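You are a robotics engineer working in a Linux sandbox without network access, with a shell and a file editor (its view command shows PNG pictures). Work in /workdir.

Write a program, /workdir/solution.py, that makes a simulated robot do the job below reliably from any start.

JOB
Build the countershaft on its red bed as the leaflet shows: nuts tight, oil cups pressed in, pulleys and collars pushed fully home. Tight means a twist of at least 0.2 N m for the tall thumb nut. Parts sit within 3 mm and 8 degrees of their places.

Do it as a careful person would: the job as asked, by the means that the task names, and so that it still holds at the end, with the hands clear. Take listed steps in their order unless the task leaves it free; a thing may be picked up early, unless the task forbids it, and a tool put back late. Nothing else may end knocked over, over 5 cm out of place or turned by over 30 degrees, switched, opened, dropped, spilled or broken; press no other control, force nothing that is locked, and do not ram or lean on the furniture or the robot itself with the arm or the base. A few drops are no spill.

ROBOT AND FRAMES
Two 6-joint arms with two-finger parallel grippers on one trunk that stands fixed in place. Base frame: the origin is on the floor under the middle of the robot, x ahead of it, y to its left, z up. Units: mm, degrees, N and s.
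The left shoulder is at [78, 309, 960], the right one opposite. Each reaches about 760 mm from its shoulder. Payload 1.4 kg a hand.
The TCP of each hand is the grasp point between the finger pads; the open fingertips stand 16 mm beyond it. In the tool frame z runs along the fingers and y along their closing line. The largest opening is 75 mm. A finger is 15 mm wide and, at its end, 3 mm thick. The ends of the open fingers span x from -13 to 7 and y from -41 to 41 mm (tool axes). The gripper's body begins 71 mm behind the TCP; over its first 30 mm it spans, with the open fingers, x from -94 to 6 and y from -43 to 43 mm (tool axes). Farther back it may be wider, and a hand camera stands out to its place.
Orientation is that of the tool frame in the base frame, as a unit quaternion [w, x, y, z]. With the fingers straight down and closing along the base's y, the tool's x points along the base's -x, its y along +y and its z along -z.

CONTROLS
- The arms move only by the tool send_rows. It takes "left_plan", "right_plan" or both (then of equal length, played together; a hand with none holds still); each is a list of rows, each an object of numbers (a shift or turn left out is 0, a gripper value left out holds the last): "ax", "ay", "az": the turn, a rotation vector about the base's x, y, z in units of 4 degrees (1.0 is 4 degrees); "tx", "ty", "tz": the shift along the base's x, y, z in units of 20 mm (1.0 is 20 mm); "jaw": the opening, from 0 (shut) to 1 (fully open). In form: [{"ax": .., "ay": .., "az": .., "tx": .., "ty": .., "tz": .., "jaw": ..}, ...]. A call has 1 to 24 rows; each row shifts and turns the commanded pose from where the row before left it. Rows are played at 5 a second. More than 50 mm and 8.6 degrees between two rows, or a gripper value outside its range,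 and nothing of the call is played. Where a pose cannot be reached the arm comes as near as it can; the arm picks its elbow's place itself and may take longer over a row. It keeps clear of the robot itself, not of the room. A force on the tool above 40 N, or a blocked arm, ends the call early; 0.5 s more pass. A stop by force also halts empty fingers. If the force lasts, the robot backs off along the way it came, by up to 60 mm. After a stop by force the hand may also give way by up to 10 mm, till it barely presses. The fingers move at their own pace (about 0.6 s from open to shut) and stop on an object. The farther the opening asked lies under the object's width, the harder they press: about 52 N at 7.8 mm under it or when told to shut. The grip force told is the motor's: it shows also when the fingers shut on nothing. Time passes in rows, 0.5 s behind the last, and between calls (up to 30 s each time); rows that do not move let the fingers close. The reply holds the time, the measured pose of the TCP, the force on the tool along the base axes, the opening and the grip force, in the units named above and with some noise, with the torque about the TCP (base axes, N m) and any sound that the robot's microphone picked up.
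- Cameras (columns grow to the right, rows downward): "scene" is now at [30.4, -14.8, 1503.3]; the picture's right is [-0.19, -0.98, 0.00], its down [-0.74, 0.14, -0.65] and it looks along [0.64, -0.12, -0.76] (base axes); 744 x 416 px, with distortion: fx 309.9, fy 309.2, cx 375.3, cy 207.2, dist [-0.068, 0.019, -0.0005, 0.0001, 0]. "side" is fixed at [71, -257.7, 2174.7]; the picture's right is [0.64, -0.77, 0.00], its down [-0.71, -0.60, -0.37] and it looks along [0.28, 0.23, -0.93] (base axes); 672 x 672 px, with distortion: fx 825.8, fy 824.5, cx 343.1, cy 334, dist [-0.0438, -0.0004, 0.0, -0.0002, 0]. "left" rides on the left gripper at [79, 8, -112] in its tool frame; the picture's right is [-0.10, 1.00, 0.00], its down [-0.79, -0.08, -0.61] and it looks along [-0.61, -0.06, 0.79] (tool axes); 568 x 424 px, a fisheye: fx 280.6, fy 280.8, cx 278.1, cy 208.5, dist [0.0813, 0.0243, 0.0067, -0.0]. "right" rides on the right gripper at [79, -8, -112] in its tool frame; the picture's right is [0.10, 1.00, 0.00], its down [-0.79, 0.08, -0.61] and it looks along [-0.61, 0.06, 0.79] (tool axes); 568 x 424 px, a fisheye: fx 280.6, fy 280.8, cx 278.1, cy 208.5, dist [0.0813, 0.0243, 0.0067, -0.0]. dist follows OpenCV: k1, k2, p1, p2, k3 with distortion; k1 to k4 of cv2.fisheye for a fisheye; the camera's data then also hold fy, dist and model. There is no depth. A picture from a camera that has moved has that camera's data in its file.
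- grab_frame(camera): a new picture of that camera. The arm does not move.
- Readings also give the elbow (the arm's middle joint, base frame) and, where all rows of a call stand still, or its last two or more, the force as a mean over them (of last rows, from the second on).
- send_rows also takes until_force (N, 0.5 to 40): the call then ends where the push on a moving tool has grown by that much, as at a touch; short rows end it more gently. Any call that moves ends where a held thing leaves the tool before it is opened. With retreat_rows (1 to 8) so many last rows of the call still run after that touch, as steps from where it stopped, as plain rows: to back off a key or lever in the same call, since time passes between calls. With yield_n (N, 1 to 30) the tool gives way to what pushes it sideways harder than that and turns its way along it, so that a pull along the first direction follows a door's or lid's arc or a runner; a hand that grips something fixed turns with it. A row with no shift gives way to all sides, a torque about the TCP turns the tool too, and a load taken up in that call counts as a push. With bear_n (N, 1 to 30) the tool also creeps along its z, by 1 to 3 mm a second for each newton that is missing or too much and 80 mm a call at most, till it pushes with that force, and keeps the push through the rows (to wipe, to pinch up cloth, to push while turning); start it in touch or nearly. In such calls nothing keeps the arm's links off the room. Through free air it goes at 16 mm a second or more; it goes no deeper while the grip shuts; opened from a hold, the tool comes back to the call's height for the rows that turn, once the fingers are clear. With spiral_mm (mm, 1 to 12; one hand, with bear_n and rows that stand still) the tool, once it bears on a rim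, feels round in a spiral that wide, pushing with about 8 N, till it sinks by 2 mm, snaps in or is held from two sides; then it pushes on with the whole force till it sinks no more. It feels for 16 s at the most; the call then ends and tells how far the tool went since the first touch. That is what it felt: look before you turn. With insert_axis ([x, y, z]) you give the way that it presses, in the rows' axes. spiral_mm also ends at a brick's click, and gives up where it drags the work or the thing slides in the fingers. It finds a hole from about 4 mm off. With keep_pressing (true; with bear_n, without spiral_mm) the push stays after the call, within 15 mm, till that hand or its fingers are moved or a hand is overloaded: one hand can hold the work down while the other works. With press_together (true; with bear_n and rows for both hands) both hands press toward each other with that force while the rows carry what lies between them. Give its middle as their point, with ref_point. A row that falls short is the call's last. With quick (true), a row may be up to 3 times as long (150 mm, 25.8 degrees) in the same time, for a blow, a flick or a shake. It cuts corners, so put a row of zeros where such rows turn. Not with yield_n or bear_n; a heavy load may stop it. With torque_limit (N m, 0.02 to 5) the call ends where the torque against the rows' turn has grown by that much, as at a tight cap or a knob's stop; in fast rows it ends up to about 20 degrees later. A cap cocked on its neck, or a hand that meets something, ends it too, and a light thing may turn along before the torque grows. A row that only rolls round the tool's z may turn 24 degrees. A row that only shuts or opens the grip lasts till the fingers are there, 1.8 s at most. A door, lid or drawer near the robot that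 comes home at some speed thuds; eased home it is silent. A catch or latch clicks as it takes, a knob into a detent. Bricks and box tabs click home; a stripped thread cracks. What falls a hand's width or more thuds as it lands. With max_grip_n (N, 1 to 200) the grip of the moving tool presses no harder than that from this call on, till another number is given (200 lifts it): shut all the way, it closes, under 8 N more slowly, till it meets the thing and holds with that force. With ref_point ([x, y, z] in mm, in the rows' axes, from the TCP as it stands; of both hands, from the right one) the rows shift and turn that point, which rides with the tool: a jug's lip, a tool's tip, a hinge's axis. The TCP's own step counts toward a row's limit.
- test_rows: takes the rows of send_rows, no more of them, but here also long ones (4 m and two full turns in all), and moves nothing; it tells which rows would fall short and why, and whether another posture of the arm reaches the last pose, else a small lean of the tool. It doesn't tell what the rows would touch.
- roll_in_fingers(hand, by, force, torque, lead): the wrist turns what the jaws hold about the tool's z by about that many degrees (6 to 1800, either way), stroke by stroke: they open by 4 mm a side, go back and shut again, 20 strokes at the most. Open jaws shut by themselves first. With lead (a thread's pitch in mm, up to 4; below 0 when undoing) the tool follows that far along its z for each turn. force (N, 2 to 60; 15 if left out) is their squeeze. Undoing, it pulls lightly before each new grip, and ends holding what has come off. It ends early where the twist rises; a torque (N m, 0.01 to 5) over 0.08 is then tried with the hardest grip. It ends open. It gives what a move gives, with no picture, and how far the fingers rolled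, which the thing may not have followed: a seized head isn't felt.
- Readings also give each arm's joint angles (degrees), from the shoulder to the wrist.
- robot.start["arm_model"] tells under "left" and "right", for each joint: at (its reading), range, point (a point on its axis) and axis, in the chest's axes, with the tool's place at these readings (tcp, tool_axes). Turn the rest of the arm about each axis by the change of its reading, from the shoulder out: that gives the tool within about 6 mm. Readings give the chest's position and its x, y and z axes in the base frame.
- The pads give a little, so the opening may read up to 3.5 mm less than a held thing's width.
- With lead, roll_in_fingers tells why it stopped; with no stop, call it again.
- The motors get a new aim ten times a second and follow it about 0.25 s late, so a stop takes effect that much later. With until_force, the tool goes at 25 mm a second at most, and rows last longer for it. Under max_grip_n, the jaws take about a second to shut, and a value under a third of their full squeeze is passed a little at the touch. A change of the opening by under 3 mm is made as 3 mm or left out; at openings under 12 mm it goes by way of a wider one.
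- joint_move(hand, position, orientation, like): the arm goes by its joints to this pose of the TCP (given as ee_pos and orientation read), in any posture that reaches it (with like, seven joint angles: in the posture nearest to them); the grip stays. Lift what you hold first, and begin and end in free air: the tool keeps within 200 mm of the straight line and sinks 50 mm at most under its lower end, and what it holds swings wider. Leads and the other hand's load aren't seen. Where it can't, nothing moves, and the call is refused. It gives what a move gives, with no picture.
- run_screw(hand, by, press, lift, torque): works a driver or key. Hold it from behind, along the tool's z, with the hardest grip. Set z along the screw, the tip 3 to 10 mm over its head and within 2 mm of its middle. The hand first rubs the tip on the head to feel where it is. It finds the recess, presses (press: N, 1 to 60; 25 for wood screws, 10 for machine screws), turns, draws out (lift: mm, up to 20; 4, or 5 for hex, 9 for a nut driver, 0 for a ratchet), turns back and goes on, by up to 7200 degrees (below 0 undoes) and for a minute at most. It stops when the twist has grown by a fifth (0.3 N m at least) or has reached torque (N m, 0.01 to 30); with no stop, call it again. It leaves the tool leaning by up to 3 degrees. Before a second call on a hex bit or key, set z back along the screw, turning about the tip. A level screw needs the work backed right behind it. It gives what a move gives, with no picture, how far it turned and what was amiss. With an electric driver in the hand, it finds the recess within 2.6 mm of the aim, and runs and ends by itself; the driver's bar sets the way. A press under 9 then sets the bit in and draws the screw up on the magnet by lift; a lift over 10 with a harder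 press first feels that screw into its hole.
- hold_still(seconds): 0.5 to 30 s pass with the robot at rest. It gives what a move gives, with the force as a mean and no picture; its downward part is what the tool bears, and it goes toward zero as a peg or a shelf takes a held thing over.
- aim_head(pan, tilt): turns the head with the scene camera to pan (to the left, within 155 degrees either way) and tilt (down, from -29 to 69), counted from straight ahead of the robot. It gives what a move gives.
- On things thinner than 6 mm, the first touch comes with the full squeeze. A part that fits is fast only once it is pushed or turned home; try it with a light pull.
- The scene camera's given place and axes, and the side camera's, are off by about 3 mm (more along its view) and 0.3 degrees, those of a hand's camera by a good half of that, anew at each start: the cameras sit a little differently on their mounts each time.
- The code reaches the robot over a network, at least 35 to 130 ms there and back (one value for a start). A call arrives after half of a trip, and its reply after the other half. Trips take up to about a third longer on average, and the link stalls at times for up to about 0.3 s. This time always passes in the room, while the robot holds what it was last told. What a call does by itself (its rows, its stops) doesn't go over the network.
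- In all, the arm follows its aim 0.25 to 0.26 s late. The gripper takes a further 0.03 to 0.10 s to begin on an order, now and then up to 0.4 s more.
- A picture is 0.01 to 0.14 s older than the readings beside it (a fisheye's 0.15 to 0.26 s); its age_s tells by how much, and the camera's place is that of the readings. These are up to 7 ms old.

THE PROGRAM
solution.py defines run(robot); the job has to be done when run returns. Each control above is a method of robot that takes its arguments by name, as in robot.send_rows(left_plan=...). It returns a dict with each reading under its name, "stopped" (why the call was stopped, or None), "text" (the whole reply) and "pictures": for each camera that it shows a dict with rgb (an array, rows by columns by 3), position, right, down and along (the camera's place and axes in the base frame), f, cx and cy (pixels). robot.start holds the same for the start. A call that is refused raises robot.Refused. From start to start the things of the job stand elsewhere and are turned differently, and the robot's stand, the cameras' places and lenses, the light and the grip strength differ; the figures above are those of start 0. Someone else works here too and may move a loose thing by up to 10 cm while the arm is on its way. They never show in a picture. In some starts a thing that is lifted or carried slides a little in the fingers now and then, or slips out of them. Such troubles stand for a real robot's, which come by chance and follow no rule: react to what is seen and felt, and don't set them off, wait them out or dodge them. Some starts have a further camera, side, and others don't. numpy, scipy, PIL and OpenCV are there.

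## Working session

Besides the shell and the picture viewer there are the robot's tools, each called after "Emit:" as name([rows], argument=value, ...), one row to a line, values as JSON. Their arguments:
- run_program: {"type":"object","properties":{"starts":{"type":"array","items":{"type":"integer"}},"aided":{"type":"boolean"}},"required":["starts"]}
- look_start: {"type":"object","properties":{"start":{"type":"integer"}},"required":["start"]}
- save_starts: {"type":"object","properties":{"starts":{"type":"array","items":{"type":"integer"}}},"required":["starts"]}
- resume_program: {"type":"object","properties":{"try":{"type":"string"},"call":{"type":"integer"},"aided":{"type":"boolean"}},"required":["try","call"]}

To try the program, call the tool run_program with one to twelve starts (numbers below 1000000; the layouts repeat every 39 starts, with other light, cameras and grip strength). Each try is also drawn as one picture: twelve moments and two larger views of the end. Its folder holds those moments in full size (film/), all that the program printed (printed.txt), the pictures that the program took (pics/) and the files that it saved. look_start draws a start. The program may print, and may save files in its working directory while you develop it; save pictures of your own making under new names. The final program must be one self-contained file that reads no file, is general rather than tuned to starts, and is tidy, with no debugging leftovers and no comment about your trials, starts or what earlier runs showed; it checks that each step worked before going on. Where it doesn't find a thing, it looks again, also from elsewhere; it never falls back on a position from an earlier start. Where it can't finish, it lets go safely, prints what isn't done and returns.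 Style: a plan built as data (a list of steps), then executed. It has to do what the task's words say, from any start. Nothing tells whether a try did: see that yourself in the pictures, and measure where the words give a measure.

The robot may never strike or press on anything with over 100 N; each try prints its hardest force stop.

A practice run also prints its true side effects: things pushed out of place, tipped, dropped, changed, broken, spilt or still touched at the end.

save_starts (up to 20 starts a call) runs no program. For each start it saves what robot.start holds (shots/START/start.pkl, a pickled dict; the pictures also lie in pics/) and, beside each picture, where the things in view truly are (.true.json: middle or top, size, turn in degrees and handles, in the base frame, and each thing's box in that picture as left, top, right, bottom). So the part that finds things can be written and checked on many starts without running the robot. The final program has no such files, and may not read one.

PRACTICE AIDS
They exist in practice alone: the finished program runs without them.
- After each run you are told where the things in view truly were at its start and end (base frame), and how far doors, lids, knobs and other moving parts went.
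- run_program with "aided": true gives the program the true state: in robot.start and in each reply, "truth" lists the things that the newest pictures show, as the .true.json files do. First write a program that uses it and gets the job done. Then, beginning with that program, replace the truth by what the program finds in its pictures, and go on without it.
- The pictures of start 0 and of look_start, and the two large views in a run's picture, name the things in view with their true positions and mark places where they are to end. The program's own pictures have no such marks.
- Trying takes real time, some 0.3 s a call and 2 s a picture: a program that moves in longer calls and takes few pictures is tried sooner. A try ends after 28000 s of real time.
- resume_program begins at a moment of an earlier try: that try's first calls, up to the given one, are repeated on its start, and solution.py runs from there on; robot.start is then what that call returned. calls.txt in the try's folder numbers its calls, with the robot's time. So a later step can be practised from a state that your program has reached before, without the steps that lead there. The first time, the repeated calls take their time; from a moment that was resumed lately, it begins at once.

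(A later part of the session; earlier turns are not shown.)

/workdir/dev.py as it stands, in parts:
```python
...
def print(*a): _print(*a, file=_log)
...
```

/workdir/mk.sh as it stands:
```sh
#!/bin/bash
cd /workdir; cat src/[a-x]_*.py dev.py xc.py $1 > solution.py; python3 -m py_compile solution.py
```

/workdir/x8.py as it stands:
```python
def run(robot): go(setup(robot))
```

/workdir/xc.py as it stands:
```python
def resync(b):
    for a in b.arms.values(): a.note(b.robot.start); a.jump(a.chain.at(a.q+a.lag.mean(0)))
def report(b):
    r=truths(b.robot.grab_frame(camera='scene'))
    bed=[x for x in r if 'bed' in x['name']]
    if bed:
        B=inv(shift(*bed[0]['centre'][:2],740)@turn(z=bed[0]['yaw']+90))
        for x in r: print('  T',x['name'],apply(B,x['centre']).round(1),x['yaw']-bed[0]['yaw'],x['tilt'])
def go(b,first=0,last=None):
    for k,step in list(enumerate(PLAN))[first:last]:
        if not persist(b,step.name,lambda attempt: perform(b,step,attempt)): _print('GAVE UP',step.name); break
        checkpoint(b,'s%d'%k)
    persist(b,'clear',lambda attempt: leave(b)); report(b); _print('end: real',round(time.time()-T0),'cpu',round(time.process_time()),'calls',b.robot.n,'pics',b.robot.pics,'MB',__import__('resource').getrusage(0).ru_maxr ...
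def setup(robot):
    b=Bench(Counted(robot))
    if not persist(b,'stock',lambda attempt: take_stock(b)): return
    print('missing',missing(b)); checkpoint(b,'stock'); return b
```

```bash
cd /workdir && grep "==\|taken\|opening" runs/051_start31/log.txt | grep -v "cand bed\|cand tray\|cand rest" | tr -s ' ' | cut -c1-170 | head -70
```

```text
 cand lower shell 1.3 [645.5 71.5 764.3] taken
 cand lower shell 1.2 [580.4 152.9 759.5] taken
== left lower shell left score -13.1 [580.37 152.91 759.51] z [ 0.39 -0.29 -0.87] [ 0.7 -0.1 -0.71] stop None c 194 t 411.3
 opening 34.7 57.0 off [ 0.3 1. 0.6 -0.2 0.1 -0.2]
== rake lower shell [645.66 71.27 764.25] left -3.9 [ 0.77 0. -0.64] [-24.15 6.47]
 cand lower shell 1.29 [630.3 74.5 764.3] taken
== rake lower shell [630.25 74.46 764.25] left -6.6 [ 0.71 0. -0.71] [-24.15 6.47]
 cand lower shell 1.28 [616.9 76.3 764.3] taken
== rake lower shell [616.91 76.3 764.25] left 8.7 [ 0.62 0.17 -0.77] [-55. 0.]
 cand lower shell 1.46 [568.5 74.7 764.3] taken
== right lower shell left score -25.9 [568.5 74.65 764.25] z [ 0.24 0.14 -0.96] [-0.23 -0.15 0.96] stop [449. 420. 740.] c 291 t 648.3
 opening 34.7 56.5 off [-0.4 1.9 1.6 -0.3 -0.2 -0.1]
== right lower shell left score -37.6 [448.29 421.05 747.42] z [ 0.21 0.64 -0.74] [-0.66 0.09 0.74] stop [455.16 413.84 757.43] c 326 t 717.2
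 opening 34.4 56.8 off [-0.5 0.7 0.9 -0.1 0.2 0.4]
 cand lower shell 1.48 [432. 435.6 748.1] taken
== right lower shell left score -25.7 [431.96 435.58 748.07] z [ 0.03 -0.02 -1. ] [-0.16 0.02 -0.99] stop [449. 420. 757.5] c 354 t 774.9
 opening 34.7 56.9 off [-0.4 0.1 -0.2 -0.5 0.4 -0.3]
== right lower shell left score -19.0 [450.87 419. 747.68] z [ 0. 0.49 -0.87] [ 0.5 -0.07 -0.87] stop None c 378 t 833.4
 cand lower shell 1.49 [451. 419. 747.7] taken
== right lower shell left score -18.2 [450.97 418.99 747.67] z [-0. -0.38 -0.93] [ 0.54 -0.07 -0.84] stop None c 390 t 856.9
 opening 34.7 57.1 off [ 0.1 -0.1 0.6 -0. -0.2 0.1]
== shaft left score -3.8 [481.61 29.9 773.92] z [ 0.17 -0.26 -0.95] [ 0.29 -0.3 -0.91] stop None c 423 t 921.9
 opening 23.5 56.9 off [ 1. -0.1 0.2 0. 0.1 0.2]
```

```bash
cd /workdir && ./mk.sh x8.py && rm -rf src_052 && cp -r src src_052
```

```text
(no output)
```

Emit:
run_program(starts=[38,39,41,44,46,50,53,61], aided=true)

```text
start 38: the program ran to its end; ended at 2277 s after 1148 calls; force stops 0; side effects: none; picture: runs/052_start38/film.png
truly, at the start (base frame, mm): countershaft bed middle [615.0, 1.0, 786.0], turned -96.0 degrees; bearing shell middle [465.0, 212.0, 765.0], turned -90.0 degrees; bearing shell middle [530.0, 212.0, 761.0], turned -90.0 degrees; bearing cap middle [615.0, 212.0, 765.0], turned -90.0 degrees; bearing shell middle [465.0, -152.0, 765.0], turned -90.0 degrees; bearing shell middle [530.0, -152.0, 761.0], turned -90.0 degrees; bearing cap middle [615.0, -152.0, 765.0], turned -90.0 degrees; stepped countershaft middle [457.0, 31.0, 774.0], turned -94.0 degrees; brass spacer ring middle [465.0, 348.0, 765.0], turned -90.0 degrees; vee pulley middle [551.0, 348.0, 781.0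], turned -90.0 degrees; black stop collar middle [636.0, 348.0, 767.0], turned -90.0 degrees; flanged belt pulley middle [499.0, -288.0, 779.0], turned -90.0 degrees; black stop collar middle [600.0, -288.0, 767.0], turned -90.0 degrees; tall thumb nut middle [465.0, 280.0, 766.0], turned -90.0 degrees; tall thumb nut middle [530.0, 280.0, 766.0], turned -90.0 degrees; oil cup middle [615.0, 280.0, 769.0], turned -90.0 degrees
truly, at the end (base frame, mm): countershaft bed middle [615.0, 1.0, 786.0], turned -96.0 degrees; bearing shell middle [622.0, 56.0, 797.0], turned -96.0 degrees; bearing shell middle [620.0, 56.0, 814.0], turned -96.0 degrees; bearing cap middle [622.0, 56.0, 819.0], turned -96.0 degrees; bearing shell middle [608.0, -53.0, 797.0], turned -96.0 degrees; bearing shell middle [611.0, -53.0, 814.0], turned -96.0 degrees; bearing cap middle [609.0, -53.0, 819.0], turned -96.0 degrees; stepped countershaft middle [615.0, 1.0, 805.0], turned -96.0 degrees; brass spacer ring middle [623.0, 79.0, 805.0], turned -96.0 degrees; vee pulley middle [625.0, 94.0, 805.0], turned -96.0 degrees; black stop collar middle [627.0, 110.0, 805.0], turned -96.0 degrees; flanged belt pulley middle [606.0, -85.0, 805.0], turned -96.0 degrees; black stop collar middle [604.0, -106.0, 805.0], turned -96.0 degrees; tall thumb nut middle [591.0, 59.0, 832.0], turned -105.0 degrees; tall thumb nut middle [651.0, 53.0, 832.0], turned -109.0 degrees; oil cup middle [622.0, 56.0, 841.0], turned -87.0 degrees
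end: real 3649 cpu 142 calls 1148 pics 193 MB 453

start 39: the program ran to its end; ended at 2393 s after 1231 calls; force stops 0; side effects: none; picture: runs/052_start39/film.png
truly, at the start (base frame, mm): countershaft bed middle [587.0, 4.0, 786.0], turned -92.0 degrees; bearing shell middle [465.0, 212.0, 765.0], turned -90.0 degrees; bearing shell middle [530.0, 212.0, 761.0], turned -90.0 degrees; bearing cap middle [615.0, 212.0, 765.0], turned -90.0 degrees; bearing shell middle [465.0, -152.0, 765.0], turned -90.0 degrees; bearing shell middle [530.0, -152.0, 761.0], turned -90.0 degrees; bearing cap middle [615.0, -152.0, 765.0], turned -90.0 degrees; stepped countershaft middle [479.0, 27.0, 774.0], turned -87.0 degrees; brass spacer ring middle [465.0, 348.0, 765.0], turned -90.0 degrees; vee pulley middle [551.0, 348.0, 781.0], turned -90.0 degrees; black stop collar middle [636.0, 348.0, 767.0], turned -90.0 degrees; flanged belt pulley middle [499.0, -288.0, 779.0], turned -90.0 degrees; black stop collar middle [600.0, -288.0, 767.0], turned -90.0 degrees; tall thumb nut middle [465.0, 280.0, 766.0], turned -90.0 degrees; tall thumb nut middle [530.0, 280.0, 766.0], turned -90.0 degrees; oil cup middle [615.0, 280.0, 769.0], turned -90.0 degrees
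truly, at the end (base frame, mm): countershaft bed middle [587.0, 4.0, 786.0], turned -92.0 degrees; bearing shell middle [590.0, 59.0, 797.0], turned -92.0 degrees; bearing shell middle [587.0, 59.0, 814.0], turned -91.0 degrees; bearing cap middle [589.0, 59.0, 819.0], turned -91.0 degrees; bearing shell middle [586.0, -50.0, 797.0], turned -92.0 degrees; bearing shell middle [585.0, -50.0, 814.0], turned -91.0 degrees; bearing cap middle [585.0, -51.0, 819.0], turned -91.0 degrees; stepped countershaft middle [587.0, 4.0, 805.0], turned -91.0 degrees; brass spacer ring middle [589.0, 83.0, 805.0], turned -92.0 degrees; vee pulley middle [590.0, 98.0, 805.0], turned -91.0 degrees; black stop collar middle [590.0, 114.0, 805.0], turned -92.0 degrees; flanged belt pulley middle [585.0, -83.0, 805.0], turned -92.0 degrees; black stop collar middle [584.0, -104.0, 805.0], turned -92.0 degrees; tall thumb nut middle [559.0, 60.0, 832.0], turned -110.0 degrees; tall thumb nut middle [619.0, 58.0, 832.0], turned -108.0 degrees; oil cup middle [589.0, 59.0, 841.0], turned -96.0 degrees
end: real 3780 cpu 154 calls 1231 pics 207 MB 464

start 41: the program ran to its end; ended at 2979 s after 1594 calls; force stops 0; side effects: none; picture: runs/052_start41/film.png
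truly, at the start (base frame, mm): countershaft bed middle [620.0, 20.0, 786.0], turned -84.0 degrees; bearing shell middle [465.0, 212.0, 765.0], turned -90.0 degrees; bearing shell middle [530.0, 212.0, 761.0], turned -90.0 degrees; bearing cap middle [615.0, 212.0, 765.0], turned -90.0 degrees; bearing shell middle [465.0, -152.0, 765.0], turned -90.0 degrees; bearing shell middle [530.0, -152.0, 761.0], turned -90.0 degrees; bearing cap middle [615.0, -152.0, 765.0], turned -90.0 degrees; stepped countershaft middle [492.0, 29.0, 774.0], turned -79.0 degrees; brass spacer ring middle [465.0, 348.0, 765.0], turned -90.0 degrees; vee pulley middle [551.0, 348.0, 781.0], turned -90.0 degrees; black stop collar middle [636.0, 348.0, 767.0], turned -90.0 degrees; flanged belt pulley middle [499.0, -288.0, 779.0], turned -90.0 degrees; black stop collar middle [600.0, -288.0, 767.0], turned -90.0 degrees; tall thumb nut middle [465.0, 280.0, 766.0], turned -90.0 degrees; tall thumb nut middle [530.0, 280.0, 766.0], turned -90.0 degrees; oil cup middle [615.0, 280.0, 769.0], turned -90.0 degrees
truly, at the end (base frame, mm): countershaft bed middle [619.0, 20.0, 786.0], turned -84.0 degrees; bearing shell middle [615.0, 74.0, 797.0], turned -84.0 degrees; bearing shell middle [613.0, 74.0, 814.0], turned -85.0 degrees; bearing cap middle [614.0, 74.0, 819.0], turned -84.0 degrees; bearing shell middle [626.0, -35.0, 797.0], turned -85.0 degrees; bearing shell middle [623.0, -35.0, 814.0], turned -85.0 degrees; bearing cap middle [625.0, -35.0, 819.0], turned -85.0 degrees; stepped countershaft middle [620.0, 19.0, 805.0], turned -84.0 degrees; brass spacer ring middle [612.0, 97.0, 805.0], turned -84.0 degrees; vee pulley middle [611.0, 112.0, 805.0], turned -84.0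 degrees; black stop collar middle [609.0, 128.0, 805.0], turned -84.0 degrees; flanged belt pulley middle [628.0, -67.0, 805.0], turned -85.0 degrees; black stop collar middle [630.0, -88.0, 805.0], turned -85.0 degrees; tall thumb nut middle [584.0, 71.0, 832.0], turned -104.0 degrees; tall thumb nut middle [644.0, 77.0, 832.0], turned -111.0 degrees; oil cup middle [614.0, 74.0, 841.0], turned -90.0 degrees
TROUBLE left vee pulley c 1083 look 172 the vee pulley is not home
TROUBLE left vee pulley c 1154 look 185 the vee pulley is not home
TROUBLE left vee pulley c 1229 look 198 the vee pulley is not home
TROUBLE left vee pulley c 1303 look 211 the vee pulley is not home
TROUBLE left vee pulley c 1374 look 224 the vee pulley is not home
end: real 4427 cpu 203 calls 1594 pics 268 MB 461

start 44: the program ran to its end; ended at 2554 s after 1385 calls; force stops 0; side effects: none; picture: runs/052_start44/film.png
truly, at the start (base frame, mm): countershaft bed middle [632.0, 40.0, 786.0], turned -119.0 degrees; bearing shell middle [465.0, 212.0, 765.0], turned -90.0 degrees; bearing shell middle [530.0, 212.0, 761.0], turned -90.0 degrees; bearing cap middle [615.0, 212.0, 765.0], turned -90.0 degrees; bearing shell middle [465.0, -152.0, 765.0], turned -90.0 degrees; bearing shell middle [530.0, -152.0, 761.0], turned -90.0 degrees; bearing cap middle [615.0, -152.0, 765.0], turned -90.0 degrees; stepped countershaft middle [463.0, 35.0, 774.0], turned -92.0 degrees; brass spacer ring middle [465.0, 348.0, 765.0], turned -90.0 degrees; vee pulley middle [551.0, 348.0, 781.0], turned -90.0 degrees; black stop collar middle [636.0, 348.0, 767.0], turned -90.0 degrees; flanged belt pulley middle [499.0, -288.0, 779.0], turned -90.0 degrees; black stop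 collar middle [600.0, -288.0, 767.0], turned -90.0 degrees; tall thumb nut middle [465.0, 280.0, 766.0], turned -90.0 degrees; tall thumb nut middle [530.0, 280.0, 766.0], turned -90.0 degrees; oil cup middle [615.0, 280.0, 769.0], turned -90.0 degrees
truly, at the end (base frame, mm): countershaft bed middle [632.0, 40.0, 786.0], turned -119.0 degrees; bearing shell middle [660.0, 87.0, 797.0], turned -119.0 degrees; bearing shell middle [658.0, 88.0, 814.0], turned -119.0 degrees; bearing cap middle [659.0, 88.0, 819.0], turned -119.0 degrees; bearing shell middle [606.0, -8.0, 797.0], turned -119.0 degrees; bearing shell middle [604.0, -7.0, 814.0], turned -119.0 degrees; bearing cap middle [605.0, -8.0, 819.0], turned -119.0 degrees; stepped countershaft middle [632.0, 40.0, 805.0], turned -119.0 degrees; brass spacer ring middle [670.0, 108.0, 805.0], turned -119.0 degrees; vee pulley middle [678.0, 121.0, 805.0], turned -119.0 degrees; black stop collar middle [686.0, 135.0, 805.0], turned -119.0 degrees; flanged belt pulley middle [589.0, -36.0, 805.0], turned -119.0 degrees; black stop collar middle [579.0, -55.0, 805.0], turned -119.0 degrees; tall thumb nut middle [633.0, 102.0, 832.0], turned -111.0 degrees; tall thumb nut middle [685.0, 73.0, 832.0], turned -108.0 degrees; oil cup middle [659.0, 88.0, 841.0], turned -83.0 degrees
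TROUBLE left lower shell c 44 look 15 stopped in row 6 (left hand): the held thing left the tool; the commanded pose is now the 
TROUBLE right oil cup c 989 look 144 stopped in row 10 (right hand): the held thing left the tool; the commanded pose is now th
end: real 4007 cpu 219 calls 1385 pics 224 MB 552

start 46: the program ran to its end; ended at 2423 s after 1234 calls; force stops 0; side effects: none; picture: runs/052_start46/film.png
truly, at the start (base frame, mm): countershaft bed middle [629.0, 14.0, 786.0], turned -110.0 degrees; bearing shell middle [465.0, 212.0, 765.0], turned -90.0 degrees; bearing shell middle [530.0, 212.0, 761.0], turned -90.0 degrees; bearing cap middle [615.0, 212.0, 765.0], turned -90.0 degrees; bearing shell middle [465.0, -152.0, 765.0], turned -90.0 degrees; bearing shell middle [530.0, -152.0, 761.0], turned -90.0 degrees; bearing cap middle [615.0, -152.0, 765.0], turned -90.0 degrees; stepped countershaft middle [490.0, 26.0, 774.0], turned -84.0 degrees; brass spacer ring middle [465.0, 348.0, 765.0], turned -90.0 degrees; vee pulley middle [551.0, 348.0, 781.0], turned -90.0 degrees; black stop collar middle [636.0, 348.0, 767.0], turned -90.0 degrees; flanged belt pulley middle [499.0, -288.0, 779.0], turned -90.0 degrees; black stop collar middle [600.0, -288.0, 767.0], turned -90.0 degrees; tall thumb nut middle [465.0, 280.0, 766.0], turned -90.0 degrees; tall thumb nut middle [530.0, 280.0, 766.0], turned -90.0 degrees; oil cup middle [615.0, 280.0, 769.0], turned -90.0 degrees
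truly, at the end (base frame, mm): countershaft bed middle [629.0, 14.0, 786.0], turned -110.0 degrees; bearing shell middle [649.0, 66.0, 797.0], turned -110.0 degrees; bearing shell middle [647.0, 67.0, 814.0], turned -110.0 degrees; bearing cap middle [648.0, 66.0, 819.0], turned -110.0 degrees; bearing shell middle [612.0, -38.0, 797.0], turned -110.0 degrees; bearing shell middle [609.0, -37.0, 814.0], turned -110.0 degrees; bearing cap middle [611.0, -37.0, 819.0], turned -110.0 degrees; stepped countershaft middle [630.0, 15.0, 805.0], turned -110.0 degrees; brass spacer ring middle [656.0, 89.0, 805.0], turned -110.0 degrees; vee pulley middle [662.0, 103.0, 805.0], turned -110.0 degrees; black stop collar middle [667.0, 118.0, 805.0], turned -110.0 degrees; flanged belt pulley middle [600.0, -68.0, 805.0], turned -110.0 degrees; black stop collar middle [592.0, -88.0, 805.0], turned -110.0 degrees; tall thumb nut middle [620.0, 76.0, 832.0], turned -117.0 degrees; tall thumb nut middle [676.0, 55.0, 832.0], turned -113.0 degrees; oil cup middle [648.0, 66.0, 841.0], turned -94.0 degrees
TROUBLE right front nut c 701 look 110 stopped in row 6 (right hand): the held thing left the tool; the commanded pose is now the
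end: real 3691 cpu 166 calls 1234 pics 208 MB 461

start 50: the program ran to its end; ended at 2188 s after 1130 calls; force stops 0; side effects: none; picture: runs/052_start50/film.png
truly, at the start (base frame, mm): countershaft bed middle [598.0, 58.0, 786.0], turned -90.0 degrees; bearing shell middle [465.0, 212.0, 765.0], turned -90.0 degrees; bearing shell middle [530.0, 212.0, 761.0], turned -90.0 degrees; bearing cap middle [615.0, 212.0, 765.0], turned -90.0 degrees; bearing shell middle [465.0, -152.0, 765.0], turned -90.0 degrees; bearing shell middle [530.0, -152.0, 761.0], turned -90.0 degrees; bearing cap middle [615.0, -152.0, 765.0], turned -90.0 degrees; stepped countershaft middle [456.0, 26.0, 774.0], turned -85.0 degrees; brass spacer ring middle [465.0, 348.0, 765.0], turned -90.0 degrees; vee pulley middle [551.0, 348.0, 781.0], turned -90.0 degrees; black stop collar middle [636.0, 348.0, 767.0], turned -90.0 degrees; flanged belt pulley middle [499.0, -288.0, 779.0], turned -90.0 degrees; black stop collar middle [600.0, -288.0, 767.0], turned -90.0 degrees; tall thumb nut middle [465.0, 280.0, 766.0], turned -90.0 degrees; tall thumb nut middle [530.0, 280.0, 766.0], turned -90.0 degrees; oil cup middle [615.0, 280.0, 769.0], turned -90.0 degrees
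truly, at the end (base frame, mm): countershaft bed middle [598.0, 58.0, 786.0], turned -90.0 degrees; bearing shell middle [599.0, 113.0, 797.0], turned -90.0 degrees; bearing shell middle [596.0, 113.0, 814.0], turned -90.0 degrees; bearing cap middle [597.0, 113.0, 819.0], turned -90.0 degrees; bearing shell middle [599.0, 4.0, 797.0], turned -90.0 degrees; bearing shell middle [596.0, 4.0, 814.0], turned -90.0 degrees; bearing cap middle [598.0, 3.0, 819.0], turned -91.0 degrees; stepped countershaft middle [597.0, 58.0, 805.0], turned -90.0 degrees; brass spacer ring middle [597.0, 137.0, 805.0], turned -90.0 degrees; vee pulley middle [597.0, 152.0, 805.0], turned -90.0 degrees; black stop collar middle [597.0, 168.0, 805.0], turned -90.0 degrees; flanged belt pulley middle [598.0, -29.0, 805.0], turned -90.0 degrees; black stop collar middle [598.0, -50.0, 805.0], turned -90.0 degrees; tall thumb nut middle [627.0, 113.0, 832.0], turned -107.0 degrees; tall thumb nut middle [567.0, 113.0, 832.0], turned -100.0 degrees; oil cup middle [597.0, 113.0, 841.0], turned -95.0 degrees
end: real 3548 cpu 147 calls 1130 pics 200 MB 469

start 53: the program ran to its end; ended at 2115 s after 1073 calls; force stops 0; side effects: none; picture: runs/052_start53/film.png
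truly, at the start (base frame, mm): countershaft bed middle [588.0, 6.0, 786.0], turned -93.0 degrees; bearing shell middle [470.0, 213.0, 765.0], turned -89.0 degrees; bearing shell middle [535.0, 214.0, 761.0], turned -89.0 degrees; bearing cap middle [620.0, 215.0, 765.0], turned -89.0 degrees; bearing shell middle [465.0, -152.0, 765.0], turned -90.0 degrees; bearing shell middle [530.0, -152.0, 761.0], turned -90.0 degrees; bearing cap middle [615.0, -152.0, 765.0], turned -90.0 degrees; stepped countershaft middle [480.0, 30.0, 774.0], turned -90.0 degrees; brass spacer ring middle [467.0, 349.0, 765.0], turned -89.0 degrees; vee pulley middle [553.0, 350.0, 781.0], turned -89.0 degrees; black stop collar middle [638.0, 351.0, 767.0], turned -89.0 degrees; flanged belt pulley middle [499.0, -288.0, 779.0], turned -90.0 degrees; black stop collar middle [600.0, -288.0, 767.0], turned -90.0 degrees; tall thumb nut middle [469.0, 281.0, 766.0], turned -89.0 degrees; tall thumb nut middle [534.0, 282.0, 766.0], turned -89.0 degrees; oil cup middle [619.0, 283.0, 769.0], turned -89.0 degrees
truly, at the end (base frame, mm): countershaft bed middle [588.0, 6.0, 786.0], turned -93.0 degrees; bearing shell middle [593.0, 61.0, 797.0], turned -93.0 degrees; bearing shell middle [590.0, 61.0, 814.0], turned -93.0 degrees; bearing cap middle [592.0, 61.0, 819.0], turned -93.0 degrees; bearing shell middle [584.0, -48.0, 797.0], turned -93.0 degrees; bearing shell middle [587.0, -48.0, 814.0], turned -93.0 degrees; bearing cap middle [586.0, -49.0, 819.0], turned -93.0 degrees; stepped countershaft middle [589.0, 6.0, 805.0], turned -93.0 degrees; brass spacer ring middle [593.0, 85.0, 805.0], turned -93.0 degrees; vee pulley middle [594.0, 100.0, 805.0], turned -93.0 degrees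; black stop collar middle [595.0, 116.0, 805.0], turned -93.0 degrees; flanged belt pulley middle [583.0, -81.0, 805.0], turned -93.0 degrees; black stop collar middle [582.0, -102.0, 805.0], turned -93.0 degrees; tall thumb nut middle [562.0, 63.0, 832.0], turned -115.0 degrees; tall thumb nut middle [621.0, 59.0, 832.0], turned -111.0 degrees; oil cup middle [592.0, 61.0, 841.0], turned -86.0 degrees
end: real 3353 cpu 145 calls 1073 pics 194 MB 467

start 61: the program ran to its end; ended at 2780 s after 1494 calls; force stops 0; side effects: none; picture: runs/052_start61/film.png
truly, at the start (base frame, mm): countershaft bed middle [634.0, 41.0, 786.0], turned -109.0 degrees; bearing shell middle [469.0, 208.0, 765.0], turned -89.0 degrees; bearing shell middle [534.0, 209.0, 761.0], turned -89.0 degrees; bearing cap middle [619.0, 211.0, 765.0], turned -89.0 degrees; bearing shell middle [469.0, -151.0, 765.0], turned -90.0 degrees; bearing shell middle [534.0, -151.0, 761.0], turned -90.0 degrees; bearing cap middle [619.0, -151.0, 765.0], turned -90.0 degrees; stepped countershaft middle [480.0, 30.0, 774.0], turned -90.0 degrees; brass spacer ring middle [466.0, 344.0, 765.0], turned -89.0 degrees; vee pulley middle [552.0, 346.0, 781.0], turned -89.0 degrees; black stop collar middle [637.0, 347.0, 767.0], turned -89.0 degrees; flanged belt pulley middle [504.0, -287.0, 779.0], turned -90.0 degrees; black stop collar middle [605.0, -287.0, 767.0], turned -90.0 degrees; tall thumb nut middle [468.0, 276.0, 766.0], turned -89.0 degrees; tall thumb nut middle [533.0, 277.0, 766.0], turned -89.0 degrees; oil cup middle [618.0, 279.0, 769.0], turned -89.0 degrees
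truly, at the end (base frame, mm): countershaft bed middle [634.0, 41.0, 786.0], turned -109.0 degrees; bearing shell middle [653.0, 93.0, 797.0], turned -109.0 degrees; bearing shell middle [650.0, 93.0, 814.0], turned -108.0 degrees; bearing cap middle [652.0, 93.0, 819.0], turned -108.0 degrees; bearing shell middle [617.0, -11.0, 797.0], turned -109.0 degrees; bearing shell middle [615.0, -11.0, 814.0], turned -109.0 degrees; bearing cap middle [617.0, -11.0, 819.0], turned -109.0 degrees; stepped countershaft middle [634.0, 42.0, 805.0], turned -109.0 degrees; brass spacer ring middle [659.0, 116.0, 805.0], turned -109.0 degrees; vee pulley middle [664.0, 130.0, 805.0], turned -109.0 degrees; black stop collar middle [669.0, 145.0, 805.0], turned -109.0 degrees; flanged belt pulley middle [605.0, -42.0, 805.0], turned -109.0 degrees; black stop collar middle [599.0, -62.0, 805.0], turned -109.0 degrees; tall thumb nut middle [680.0, 83.0, 832.0], turned -111.0 degrees; tall thumb nut middle [623.0, 102.0, 832.0], turned -114.0 degrees; oil cup middle [652.0, 93.0, 841.0], turned -83.0 degrees
TROUBLE left spacer c 1117 look 169 the spacer is not home
TROUBLE right collar c 1420 look 231 the collar does not go in
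TROUBLE right collar c 1447 look 236 the fingers missed the collar
end: real 4478 cpu 171 calls 1494 pics 248 MB 472
```

```bash
cd /workdir && awk '/== left spacer/{p=1} /== right flanged/{p=0} p' runs/052_start41/log.txt | grep "gauge\|push\|slid\|==" | tr -s ' ' | cut -c1-125 | sed -n '1,32p;72,90p'
```

```text
== left spacer left score -2.8 [460.19 352.05 764.77] z [-0. -0.17 -0.98] [ 0.34 -0.14 -0.93] stop None c 928 t 1882.0
 slid 0.0 [ -0.47 -29.27 0.59 -2.91 -0.69 -2.73] [-0.07 0.29 -0.32 0.33 0.27 0.2 ]
 gauge spacer 0.75 0.76 [ 0.24 21.94 -0.56 -0.88 -0.04 -0.33]
 push left -0.5 [ 0.05 0.66 -0.75 0.98 0.1 0.16 0.18 -0.75 -0.64] 21.93563989061783
 pushed [ 2.51 3.97 -3.52 0.65 0.6 0.71] [-3.5, 10.7, 0.2]
 gauge spacer 0.63 0.64 [ 0.08 0.75 -0.35 -0.12 0.11 -0.45]
 push left -0.5 [ 0.05 0.66 -0.75 0.98 0.1 0.16 0.18 -0.75 -0.64] 0.7482011397319248
 pushed [ 3.85 5.17 -3.12 0.34 -0.33 0.74] [-2.3, 13.6, 0.1]
 gauge spacer 0.61 0.61 [ 0.06 1. -0.38 -0.05 -0.03 -0.07]
== left vee pulley left score -3.5 [546.64 352.07 780.59] z [ 0.34 0. -0.94] [ 0.48 0.05 -0.87] stop None c 983 t 1971.4
 slid 16.5 [ 0.03 -29.82 0.51 0.65 -0.33 0.27] [ 0.4 0.29 -2.04 0.04 0.08 0.53]
 gauge vee pulley 0.66 0.66 [-0.14 8.92 -0.36 0.04 0.01 0.26]
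 push left -0.5 [ 0.05 0.65 -0.75 0.98 0.1 0.16 0.18 -0.75 -0.64] 8.91853805803653
 pushed [ 3.82 5.25 -0.9 0.79 -0.27 0.84] [-4.6, 11.9, 1.5]
 gauge vee pulley 0.76 0.76 [ 0.12 1.26 -0.25 -0.3 -0.06 0.18]
 push left -0.5 [ 0.05 0.65 -0.75 0.98 0.1 0.16 0.18 -0.75 -0.64] 1.2628206475630908
 pushed [ 2.19 6.12 -1.33 0.65 -0.06 0.68] [-0.1, 14.4, -0.6]
 gauge vee pulley 0.75 0.76 [ 0.09 1.37 -0.27 -0.18 0.06 0.18]
 push left -0.5 [ 0.05 0.65 -0.75 0.98 0.1 0.16 0.18 -0.75 -0.64] 1.3707982689192666
 pushed [ 1.86 6.13 -1.46 0.91 0.35 0.84] [-2.1, 15.8, -0.6]
 gauge vee pulley 0.76 0.76 [ 0.1 1.37 -0.17 -0.35 -0.02 0.44]
 push left -0.5 [ 0.05 0.65 -0.75 0.98 0.1 0.16 0.18 -0.75 -0.64] 1.3716944039014514
 pushed [ 8.5 7.04 -0.56 0.94 -0.94 0.75] [-2.6, 22.5, 2.9]
 gauge vee pulley 0.77 0.78 [ 0.02 1.21 -0.2 -0.28 -0.07 0. ]
 gauge vee pulley 0.78 0.78 [-0.03 1.4 -0.12 -0.15 0.07 0.11]
 push left -0.5 [ 0.05 0.65 -0.75 0.98 0.1 0.16 0.18 -0.75 -0.64] 1.4041870352098864
 pushed [ 1.84 4.75 -2.19 0.58 0.1 0.54] [-0.3, 10.9, -0.3]
 gauge vee pulley 0.77 0.77 [ 0.04 1.2 -0.33 -0.03 -0.18 0.14]
 push left -0.5 [ 0.05 0.65 -0.75 0.98 0.1 0.16 0.18 -0.75 -0.64] 1.202282852927687
 pushed [ 2.52 6.7 -2.76 1.07 -0.23 0.8 ] [1.6, 13.8, -0.5]
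 gauge vee pulley 0.76 0.76 [ 0.14 1.34 -0.23 -0.02 -0.16 0.19]
 push left -0.5 [ 0.05 0.65 -0.75 0.98 0.1 0.16 0.18 -0.75 -0.64] 1.3443511134412183
 pushed [ 3.87 7.29 -5.67 1.07 -0.08 0.89] [-3.8, 17.7, 0.3]
 gauge vee pulley 0.78 0.78 [ 0.06 1.4 -0.16 -0.14 -0.19 0.15]
 push left -0.5 [ 0.05 0.66 -0.75 0.98 0.1 0.16 0.18 -0.75 -0.64] 1.3992037567923186
 pushed [ 6.77 9.11 -5.04 1.26 -0.66 0.96] [-2.6, 20.6, -0.2]
 gauge vee pulley 0.79 0.79 [ 0.19 1.38 -0.31 0.04 0.17 0.09]
 gauge vee pulley 0.74 0.75 [ 0.1 1.55 -0.3 0.12 0.2 0.19]
 push left -0.5 [ 0.05 0.66 -0.75 0.98 0.1 0.16 0.18 -0.75 -0.64] 1.5475566217759222
 pushed [ 3.17 8.21 -3.06 0.77 0.35 0.96] [-3.2, 11.0, 0.2]
 gauge vee pulley 0.76 0.76 [ 0.24 1.36 -0.37 0.06 -0.25 0.1 ]
 push left -0.5 [ 0.05 0.66 -0.75 0.98 0.1 0.16 0.18 -0.75 -0.64] 1.3598793239781515
 pushed [-0.02 6.56 -8.42 0.83 0.67 0.9 ] [-2.9, 15.3, -0.5]
 gauge vee pulley 0.78 0.78 [ 0.27 1.4 -0.34 0.01 -0.18 0.09]
 push left -0.5 [ 0.05 0.66 -0.75 0.98 0.1 0.16 0.18 -0.75 -0.64] 1.4048110153500435
 pushed [ 7.58 7.64 0.32 1. -0.94 1.03] [-2.1, 18.9, 0.7]
 gauge vee pulley 0.75 0.77 [ 0.25 1.12 -0.39 -0.07 -0.29 0.12]
```

```bash
cd /workdir && awk '/== left spacer/{p=1} /== left vee/{p=0} p' runs/052_start61/log.txt | grep "gauge\|push\|slid\|==" | tr -s ' ' | cut -c1-125 | head -24
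```

```text
== left spacer left score -3.6 [466.65 346.87 764.77] z [-0. 0.17 -0.98] [ 0.51 0.01 -0.86] stop None c 1009 t 2016.8
 slid 0.0 [ 0.49 -40.78 -0.97 -2.99 0.13 -3.75] [-0.4 -1.08 -0.53 0.31 0.53 0.11]
 gauge spacer 0.6 0.61 [-0.01 10.1 0.12 -0.04 0.03 -0.03]
 push left -2.0 [-0.51 -0.82 0.27 -0.73 0.25 -0.63 0.45 -0.52 -0.73] 10.09744403810879
 pushed [ 0.67 0.86 -3.57 0.17 0.43 0.95] [4.8, 8.0, -1.0]
 gauge spacer 0.73 0.74 [-0.07 1.25 -0.26 -0.21 -0.03 -0.26]
 push left -2.0 [-0.51 -0.82 0.26 -0.73 0.25 -0.63 0.45 -0.52 -0.73] 1.248907509436832
 pushed [ 3.22 -0.08 0.32 0.32 -0.29 0.41] [5.7, 11.7, -1.1]
 gauge spacer 0.66 0.66 [-0.07 0.56 -0.17 -0.42 -0.11 -0.21]
 push left -2.0 [-0.51 -0.82 0.26 -0.73 0.25 -0.63 0.45 -0.52 -0.73] 0.5630104273857371
 pushed [ 0.89 0.4 -3.06 0.01 0.49 1.17] [5.9, 14.6, -0.4]
 gauge spacer 0.72 0.71 [-0.09 1.26 -0.41 -0.12 0.06 -0.34]
 push left -2.0 [-0.51 -0.82 0.26 -0.73 0.25 -0.63 0.45 -0.52 -0.73] 1.2557962109796996
 pushed [ 0.68 -0.09 -2.83 0.14 0.31 0.96] [8.0, 17.2, -1.8]
 gauge spacer 0.76 0.76 [-0.14 0.65 -0.31 -0.38 0.06 -0.01]
 gauge spacer 0.73 0.76 [-0.07 0.76 -0.33 -0.09 -0.03 0.07]
 push left -2.0 [-0.51 -0.82 0.26 -0.73 0.25 -0.63 0.46 -0.51 -0.73] 0.7561345617704515
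 pushed [ 1.19 0.15 -3.7 0.11 0.37 0.83] [5.6, 7.4, -0.6]
 gauge spacer 0.72 0.72 [-0.1 0.72 -0.28 -0.06 0.03 -0.31]
```

```bash
cd /workdir && python3 - <<'E'
import re,glob
for f in sorted(glob.glob('runs/05[02]_*/log.txt')):
    o=[]
    for l in open(f):
        if re.match('== .*(spacer|pulley|collar)',l): o.append([])
        m=re.match(r'  gauge (spacer|vee pulley|flanged pulley|collar).*\[(.*)\]',l)
        if m and len(o[-1])<4: o[-1].append('%.1f'%float(m[2].split()[1]))
    print(f[14:16],' | '.join(' '.join(x[1:]) for x in o))
E
awk '/== right collar/{p=1} p' runs/052_start61/log.txt | grep "air\|peck\|==\|held\|take\|opening\|grip\|found" | tr -s ' ' | cut -c1-120 | head -60
```

```text
27 -0.2 0.7 | 0.5 0.5 | 0.1 0.2 | -0.2 -0.2 | -1.2
28 0.3 0.3 | 0.1 0.1 | -0.9 | -0.3 -0.3 | -1.0
29 0.5 0.3 | 0.7 0.8 | -0.2 -0.9 | -0.0 -0.2 | -1.3
31 
32 -0.3 -0.2 | -0.5 | -0.6 | -0.1 -0.3 | -1.5
34 -0.0 0.1 | 0.3 0.3 | -1.3 | -0.8 | -1.4
35 0.6 0.7 | 0.2 0.1 | -1.8 | -0.0 0.2 | -2.5
36 1.1 -0.2 -0.2 | -0.6 | -1.1 | -0.2 0.1 | -1.5
38 0.1 0.1 | 0.3 0.4 | -0.6 | 0.1 0.6 | -1.2
39 -0.4 -0.3 | 0.5 0.5 | -1.6 | -0.2 -0.1 | 10.2 10.3 -0.9
41 0.8 1.0 | 1.3 1.4 1.4 | -1.6 | -0.2 0.2 0.3 | -2.5
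44 0.3 0.3 0.4 | 0.4 0.5 | -0.4 -0.2 | 0.3 0.3 | -1.0
46 5.0 1.0 1.0 | 0.6 0.6 | -1.0 | -0.4 -0.4 | -0.4 -0.6
50 -0.0 -0.2 | -0.6 | -0.5 -0.3 | -0.0 -0.8 | -1.3
53 -0.1 0.1 | 0.4 0.3 | -0.9 | 0.5 -0.7 | -1.2
61 1.2 0.6 1.3 | 0.4 0.3 | -0.7 | -0.5 |  |  | -0.6
== right collar right score -4.5 [ 606.4 -284.79 767.02] z [ 0.42 0. -0.91] [ 0.54 -0.18 -0.82] stop None c 1309 t 2500.
 found 0.63 [-0.3 0. 0. -0. -0. 0.3] 0.63 [ 0.1 0.1 -0. -0. 0. 0.3]
 take collar [-0.2 -0.2 0.7 0.2 -0. 0.3] c 1317
 opening 11.4 54.8 off [-0.9 -0.2 -1.6 -0.3 -0.1 -0.3]
 held 0.55 [ 0.3 0.5 -0. 0.2 -0. 0.1] true-est [-0.4 -0.2 -0.1] 1
 grip 0.72 0.68 [ 2.9 -0.1 -1.7 -0. 0.4 0. ]
 held 0.72 [ 0.3 -0.2 0. -0.3 -0.9 0.2] true-est [-0.9 0.2 0.4] 1
 grip 0.66 0.66 [ 2.9 0. -0.9 -0. 2.3 0. ]
 held 0.66 [ 0. -0. -0. -0. -0. 0.] true-est [-1.6 -0. 0. ] 9
 air 3.5 [-0.33 0.11 0.36] [0. 0. 0.]
 held 0.59 [ 0. -0. -0. -0. -0. 0.] true-est [-1.3 0.8 1. ] 10
 peck 0 -3.1 [ 0.54 -0.18 -0.35] part [ -5.15 -16.74 -0.34 0.21 -0. -0.22]
 air 3.9 [-0.36 0.12 0.1 ] [0. 0. 0.]
 held 0.60 [ 0. -0. 0. -0. -0. 0.] true-est [-1.5 0.7 1.1] 10
 peck 1 -3.2 [ 0.74 -0.25 -0.43] part [ -4.91 -16.71 -0.43 -0.16 -0.1 -0.47]
 grip 0.64 0.65 [ -1.3 0. -3.2 -0. -14.3 0. ]
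 held 0.64 [ 0. 0. 0. -0. -0. 0.] true-est [-1. 0.6 0.7] 9
 air 4.4 [ 0.29 -0.1 0.01] [ 0.47 -0.16 -0.04]
 held 0.63 [-0. -0. -0. -0. -0. 0.] true-est [-1.6 0.8 1. ] 10
 peck 2 -3.2 [ 0.76 -0.26 -0.34] part [ -4.89 -16.76 -0.35 -0.31 -0.05 -0.31]
 air 2.9 [-1.4 0.48 0.89] [-0.53 0.18 -0.43]
 air 3.8 [-0.78 0.27 -1.9 ] [-0.53 0.18 -0.43]
 held 0.60 [ 0. 0. 0. -0. -0. 0.] true-est [-1.7 0.7 1.1] 10
 peck 4 -3.3 [ 0.92 -0.32 -0.49] part [ -4.7 -16.72 -0.5 -0.07 -0.24 -0.36]
 air 3.9 [ 0.29 -0.1 0.72] [ 0.14 -0.05 0.85]
 held 0.63 [ 0. -0. -0.1 -0. 0. 0. ] true-est [-1.7 0.7 1.1] 10
 peck 5 -3.2 [ 0.94 -0.32 -0.49] part [ -4.69 -16.75 -0.5 -0. -0.02 -0.38]
 grip 0.64 0.66 [ 1. 0. -0.9 -0. -2. 0. ]
 held 0.64 [ 0. -0. 0.1 -0. -0. 0. ] true-est [-1.3 1.1 0.2] 9
 air 2.6 [ 0.26 -0.09 -0.66] [ 0.51 -0.18 -0.84]
 held 0.61 [ 0. -0. -0. -0. -0. 0.] true-est [-2.2 1. 0.8] 10
 peck 6 -3.1 [ 1.34 -0.46 -0.19] part [ -4.3 -16.99 -0.19 0.22 -0.31 -0.24]
 air 2.9 [-1.63 0.56 0.11] [-1.02 0.35 0.29]
 held 0.64 [ 0. 0. -0. -0. -0. 0.] true-est [-1.8 0.7 0.1] 10
 peck 7 -1.0 [-2.35 0.8 0.54] part [ -8.67 -17.72 0.53 -0.32 0.01 -0.37]
 air 3.8 [ 0.85 -0.29 0.54] [ 1.03 -0.35 0.56]
 held 0.63 [ 0. -0. 0. -0. -0. 0.] true-est [-2.1 0.9 0.7] 10
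 peck 8 -3.1 [ 1.33 -0.45 -0.08] part [ -4.33 -17.02 -0.08 -0.15 -0.1 -0.22]
 grip 0.65 0.64 [ 4.1 0. 0.5 -0. 10.2 0. ]
 held 0.65 [ 0. -0. 0. -0. -0. 0.] true-est [-1.5 1.1 0.5] 9
 air 3.8 [-0.58 0.2 -1.37] [-0.43 0.15 -1.24]
 held 0.63 [ 0. -0. -0.1 -0. 0. 0. ] true-est [-1.8 0.7 0.2] 10
 peck 9 -3.3 [ 0.96 -0.33 -0.58] part [ -4.61 -16.66 -0.59 -0.05 -0.33 -0.35]
 air 4.2 [-0.97 0.33 1.1 ] [-0.51 0.18 1.31]
 held 0.62 [ 0. 0. -0. -0. -0. 0.] true-est [-1.8 0.7 1.1] 10
 peck 10 -3.3 [ 0.94 -0.32 -0.57] part [ -4.65 -16.69 -0.58 -0.06 -0.32 -0.41]
 air 3.3 [ 0.48 -0.16 0.25] [ 1.29 -0.44 -0.64]
 held 0.60 [ 0. -0. 0. -0. -0. 0.] true-est [-1.8 0.6 0.2] 10
 peck 11 -3.3 [ 0.96 -0.33 -0.64] part [ -4.61 -16.67 -0.65 0.15 -0.12 -0.41]
 grip 0.64 0.64 [ 0.1 -0. -0.1 -0. -0.3 0. ]
 held 0.64 [ 0. -0. 0. -0. -0. 0.] true-est [-1.5 1.1 0.9] 9
 air 3.8 [-1.6 0.54 0.68] [-1.43 0.49 -0.47]
 held 0.63 [ 0. 0. -0. -0. -0. 0.] true-est [-1.4 0.8 -0.3] 10
 peck 12 -1.2 [-1.75 0.6 -0.11] part [ -7.99 -17.74 -0.12 -0.46 0.12 -0.39]
 air 4.4 [ 0.75 -0.26 1.65] [ 0.79 -0.27 1.43]
 held 0.63 [ 0. -0. -0.1 -0. 0. 0. ] true-est [-2.4 0.9 0.9] 10
 peck 13 -3.3 [ 1.55 -0.53 -0.34] part [ -4.03 -16.9 -0.36 -0.15 -0.16 -0.26]
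 air 3.4 [-0.83 0.28 -0.29] [ 0.35 -0.12 -1.69]
 held 0.61 [ 0. -0. -0. -0. -0. 0.] true-est [-1.8 0.6 0.2] 10
 peck 14 -3.3 [ 0.98 -0.33 -0.6 ] part [ -4.58 -16.66 -0.62 0. -0.28 -0.36]
```

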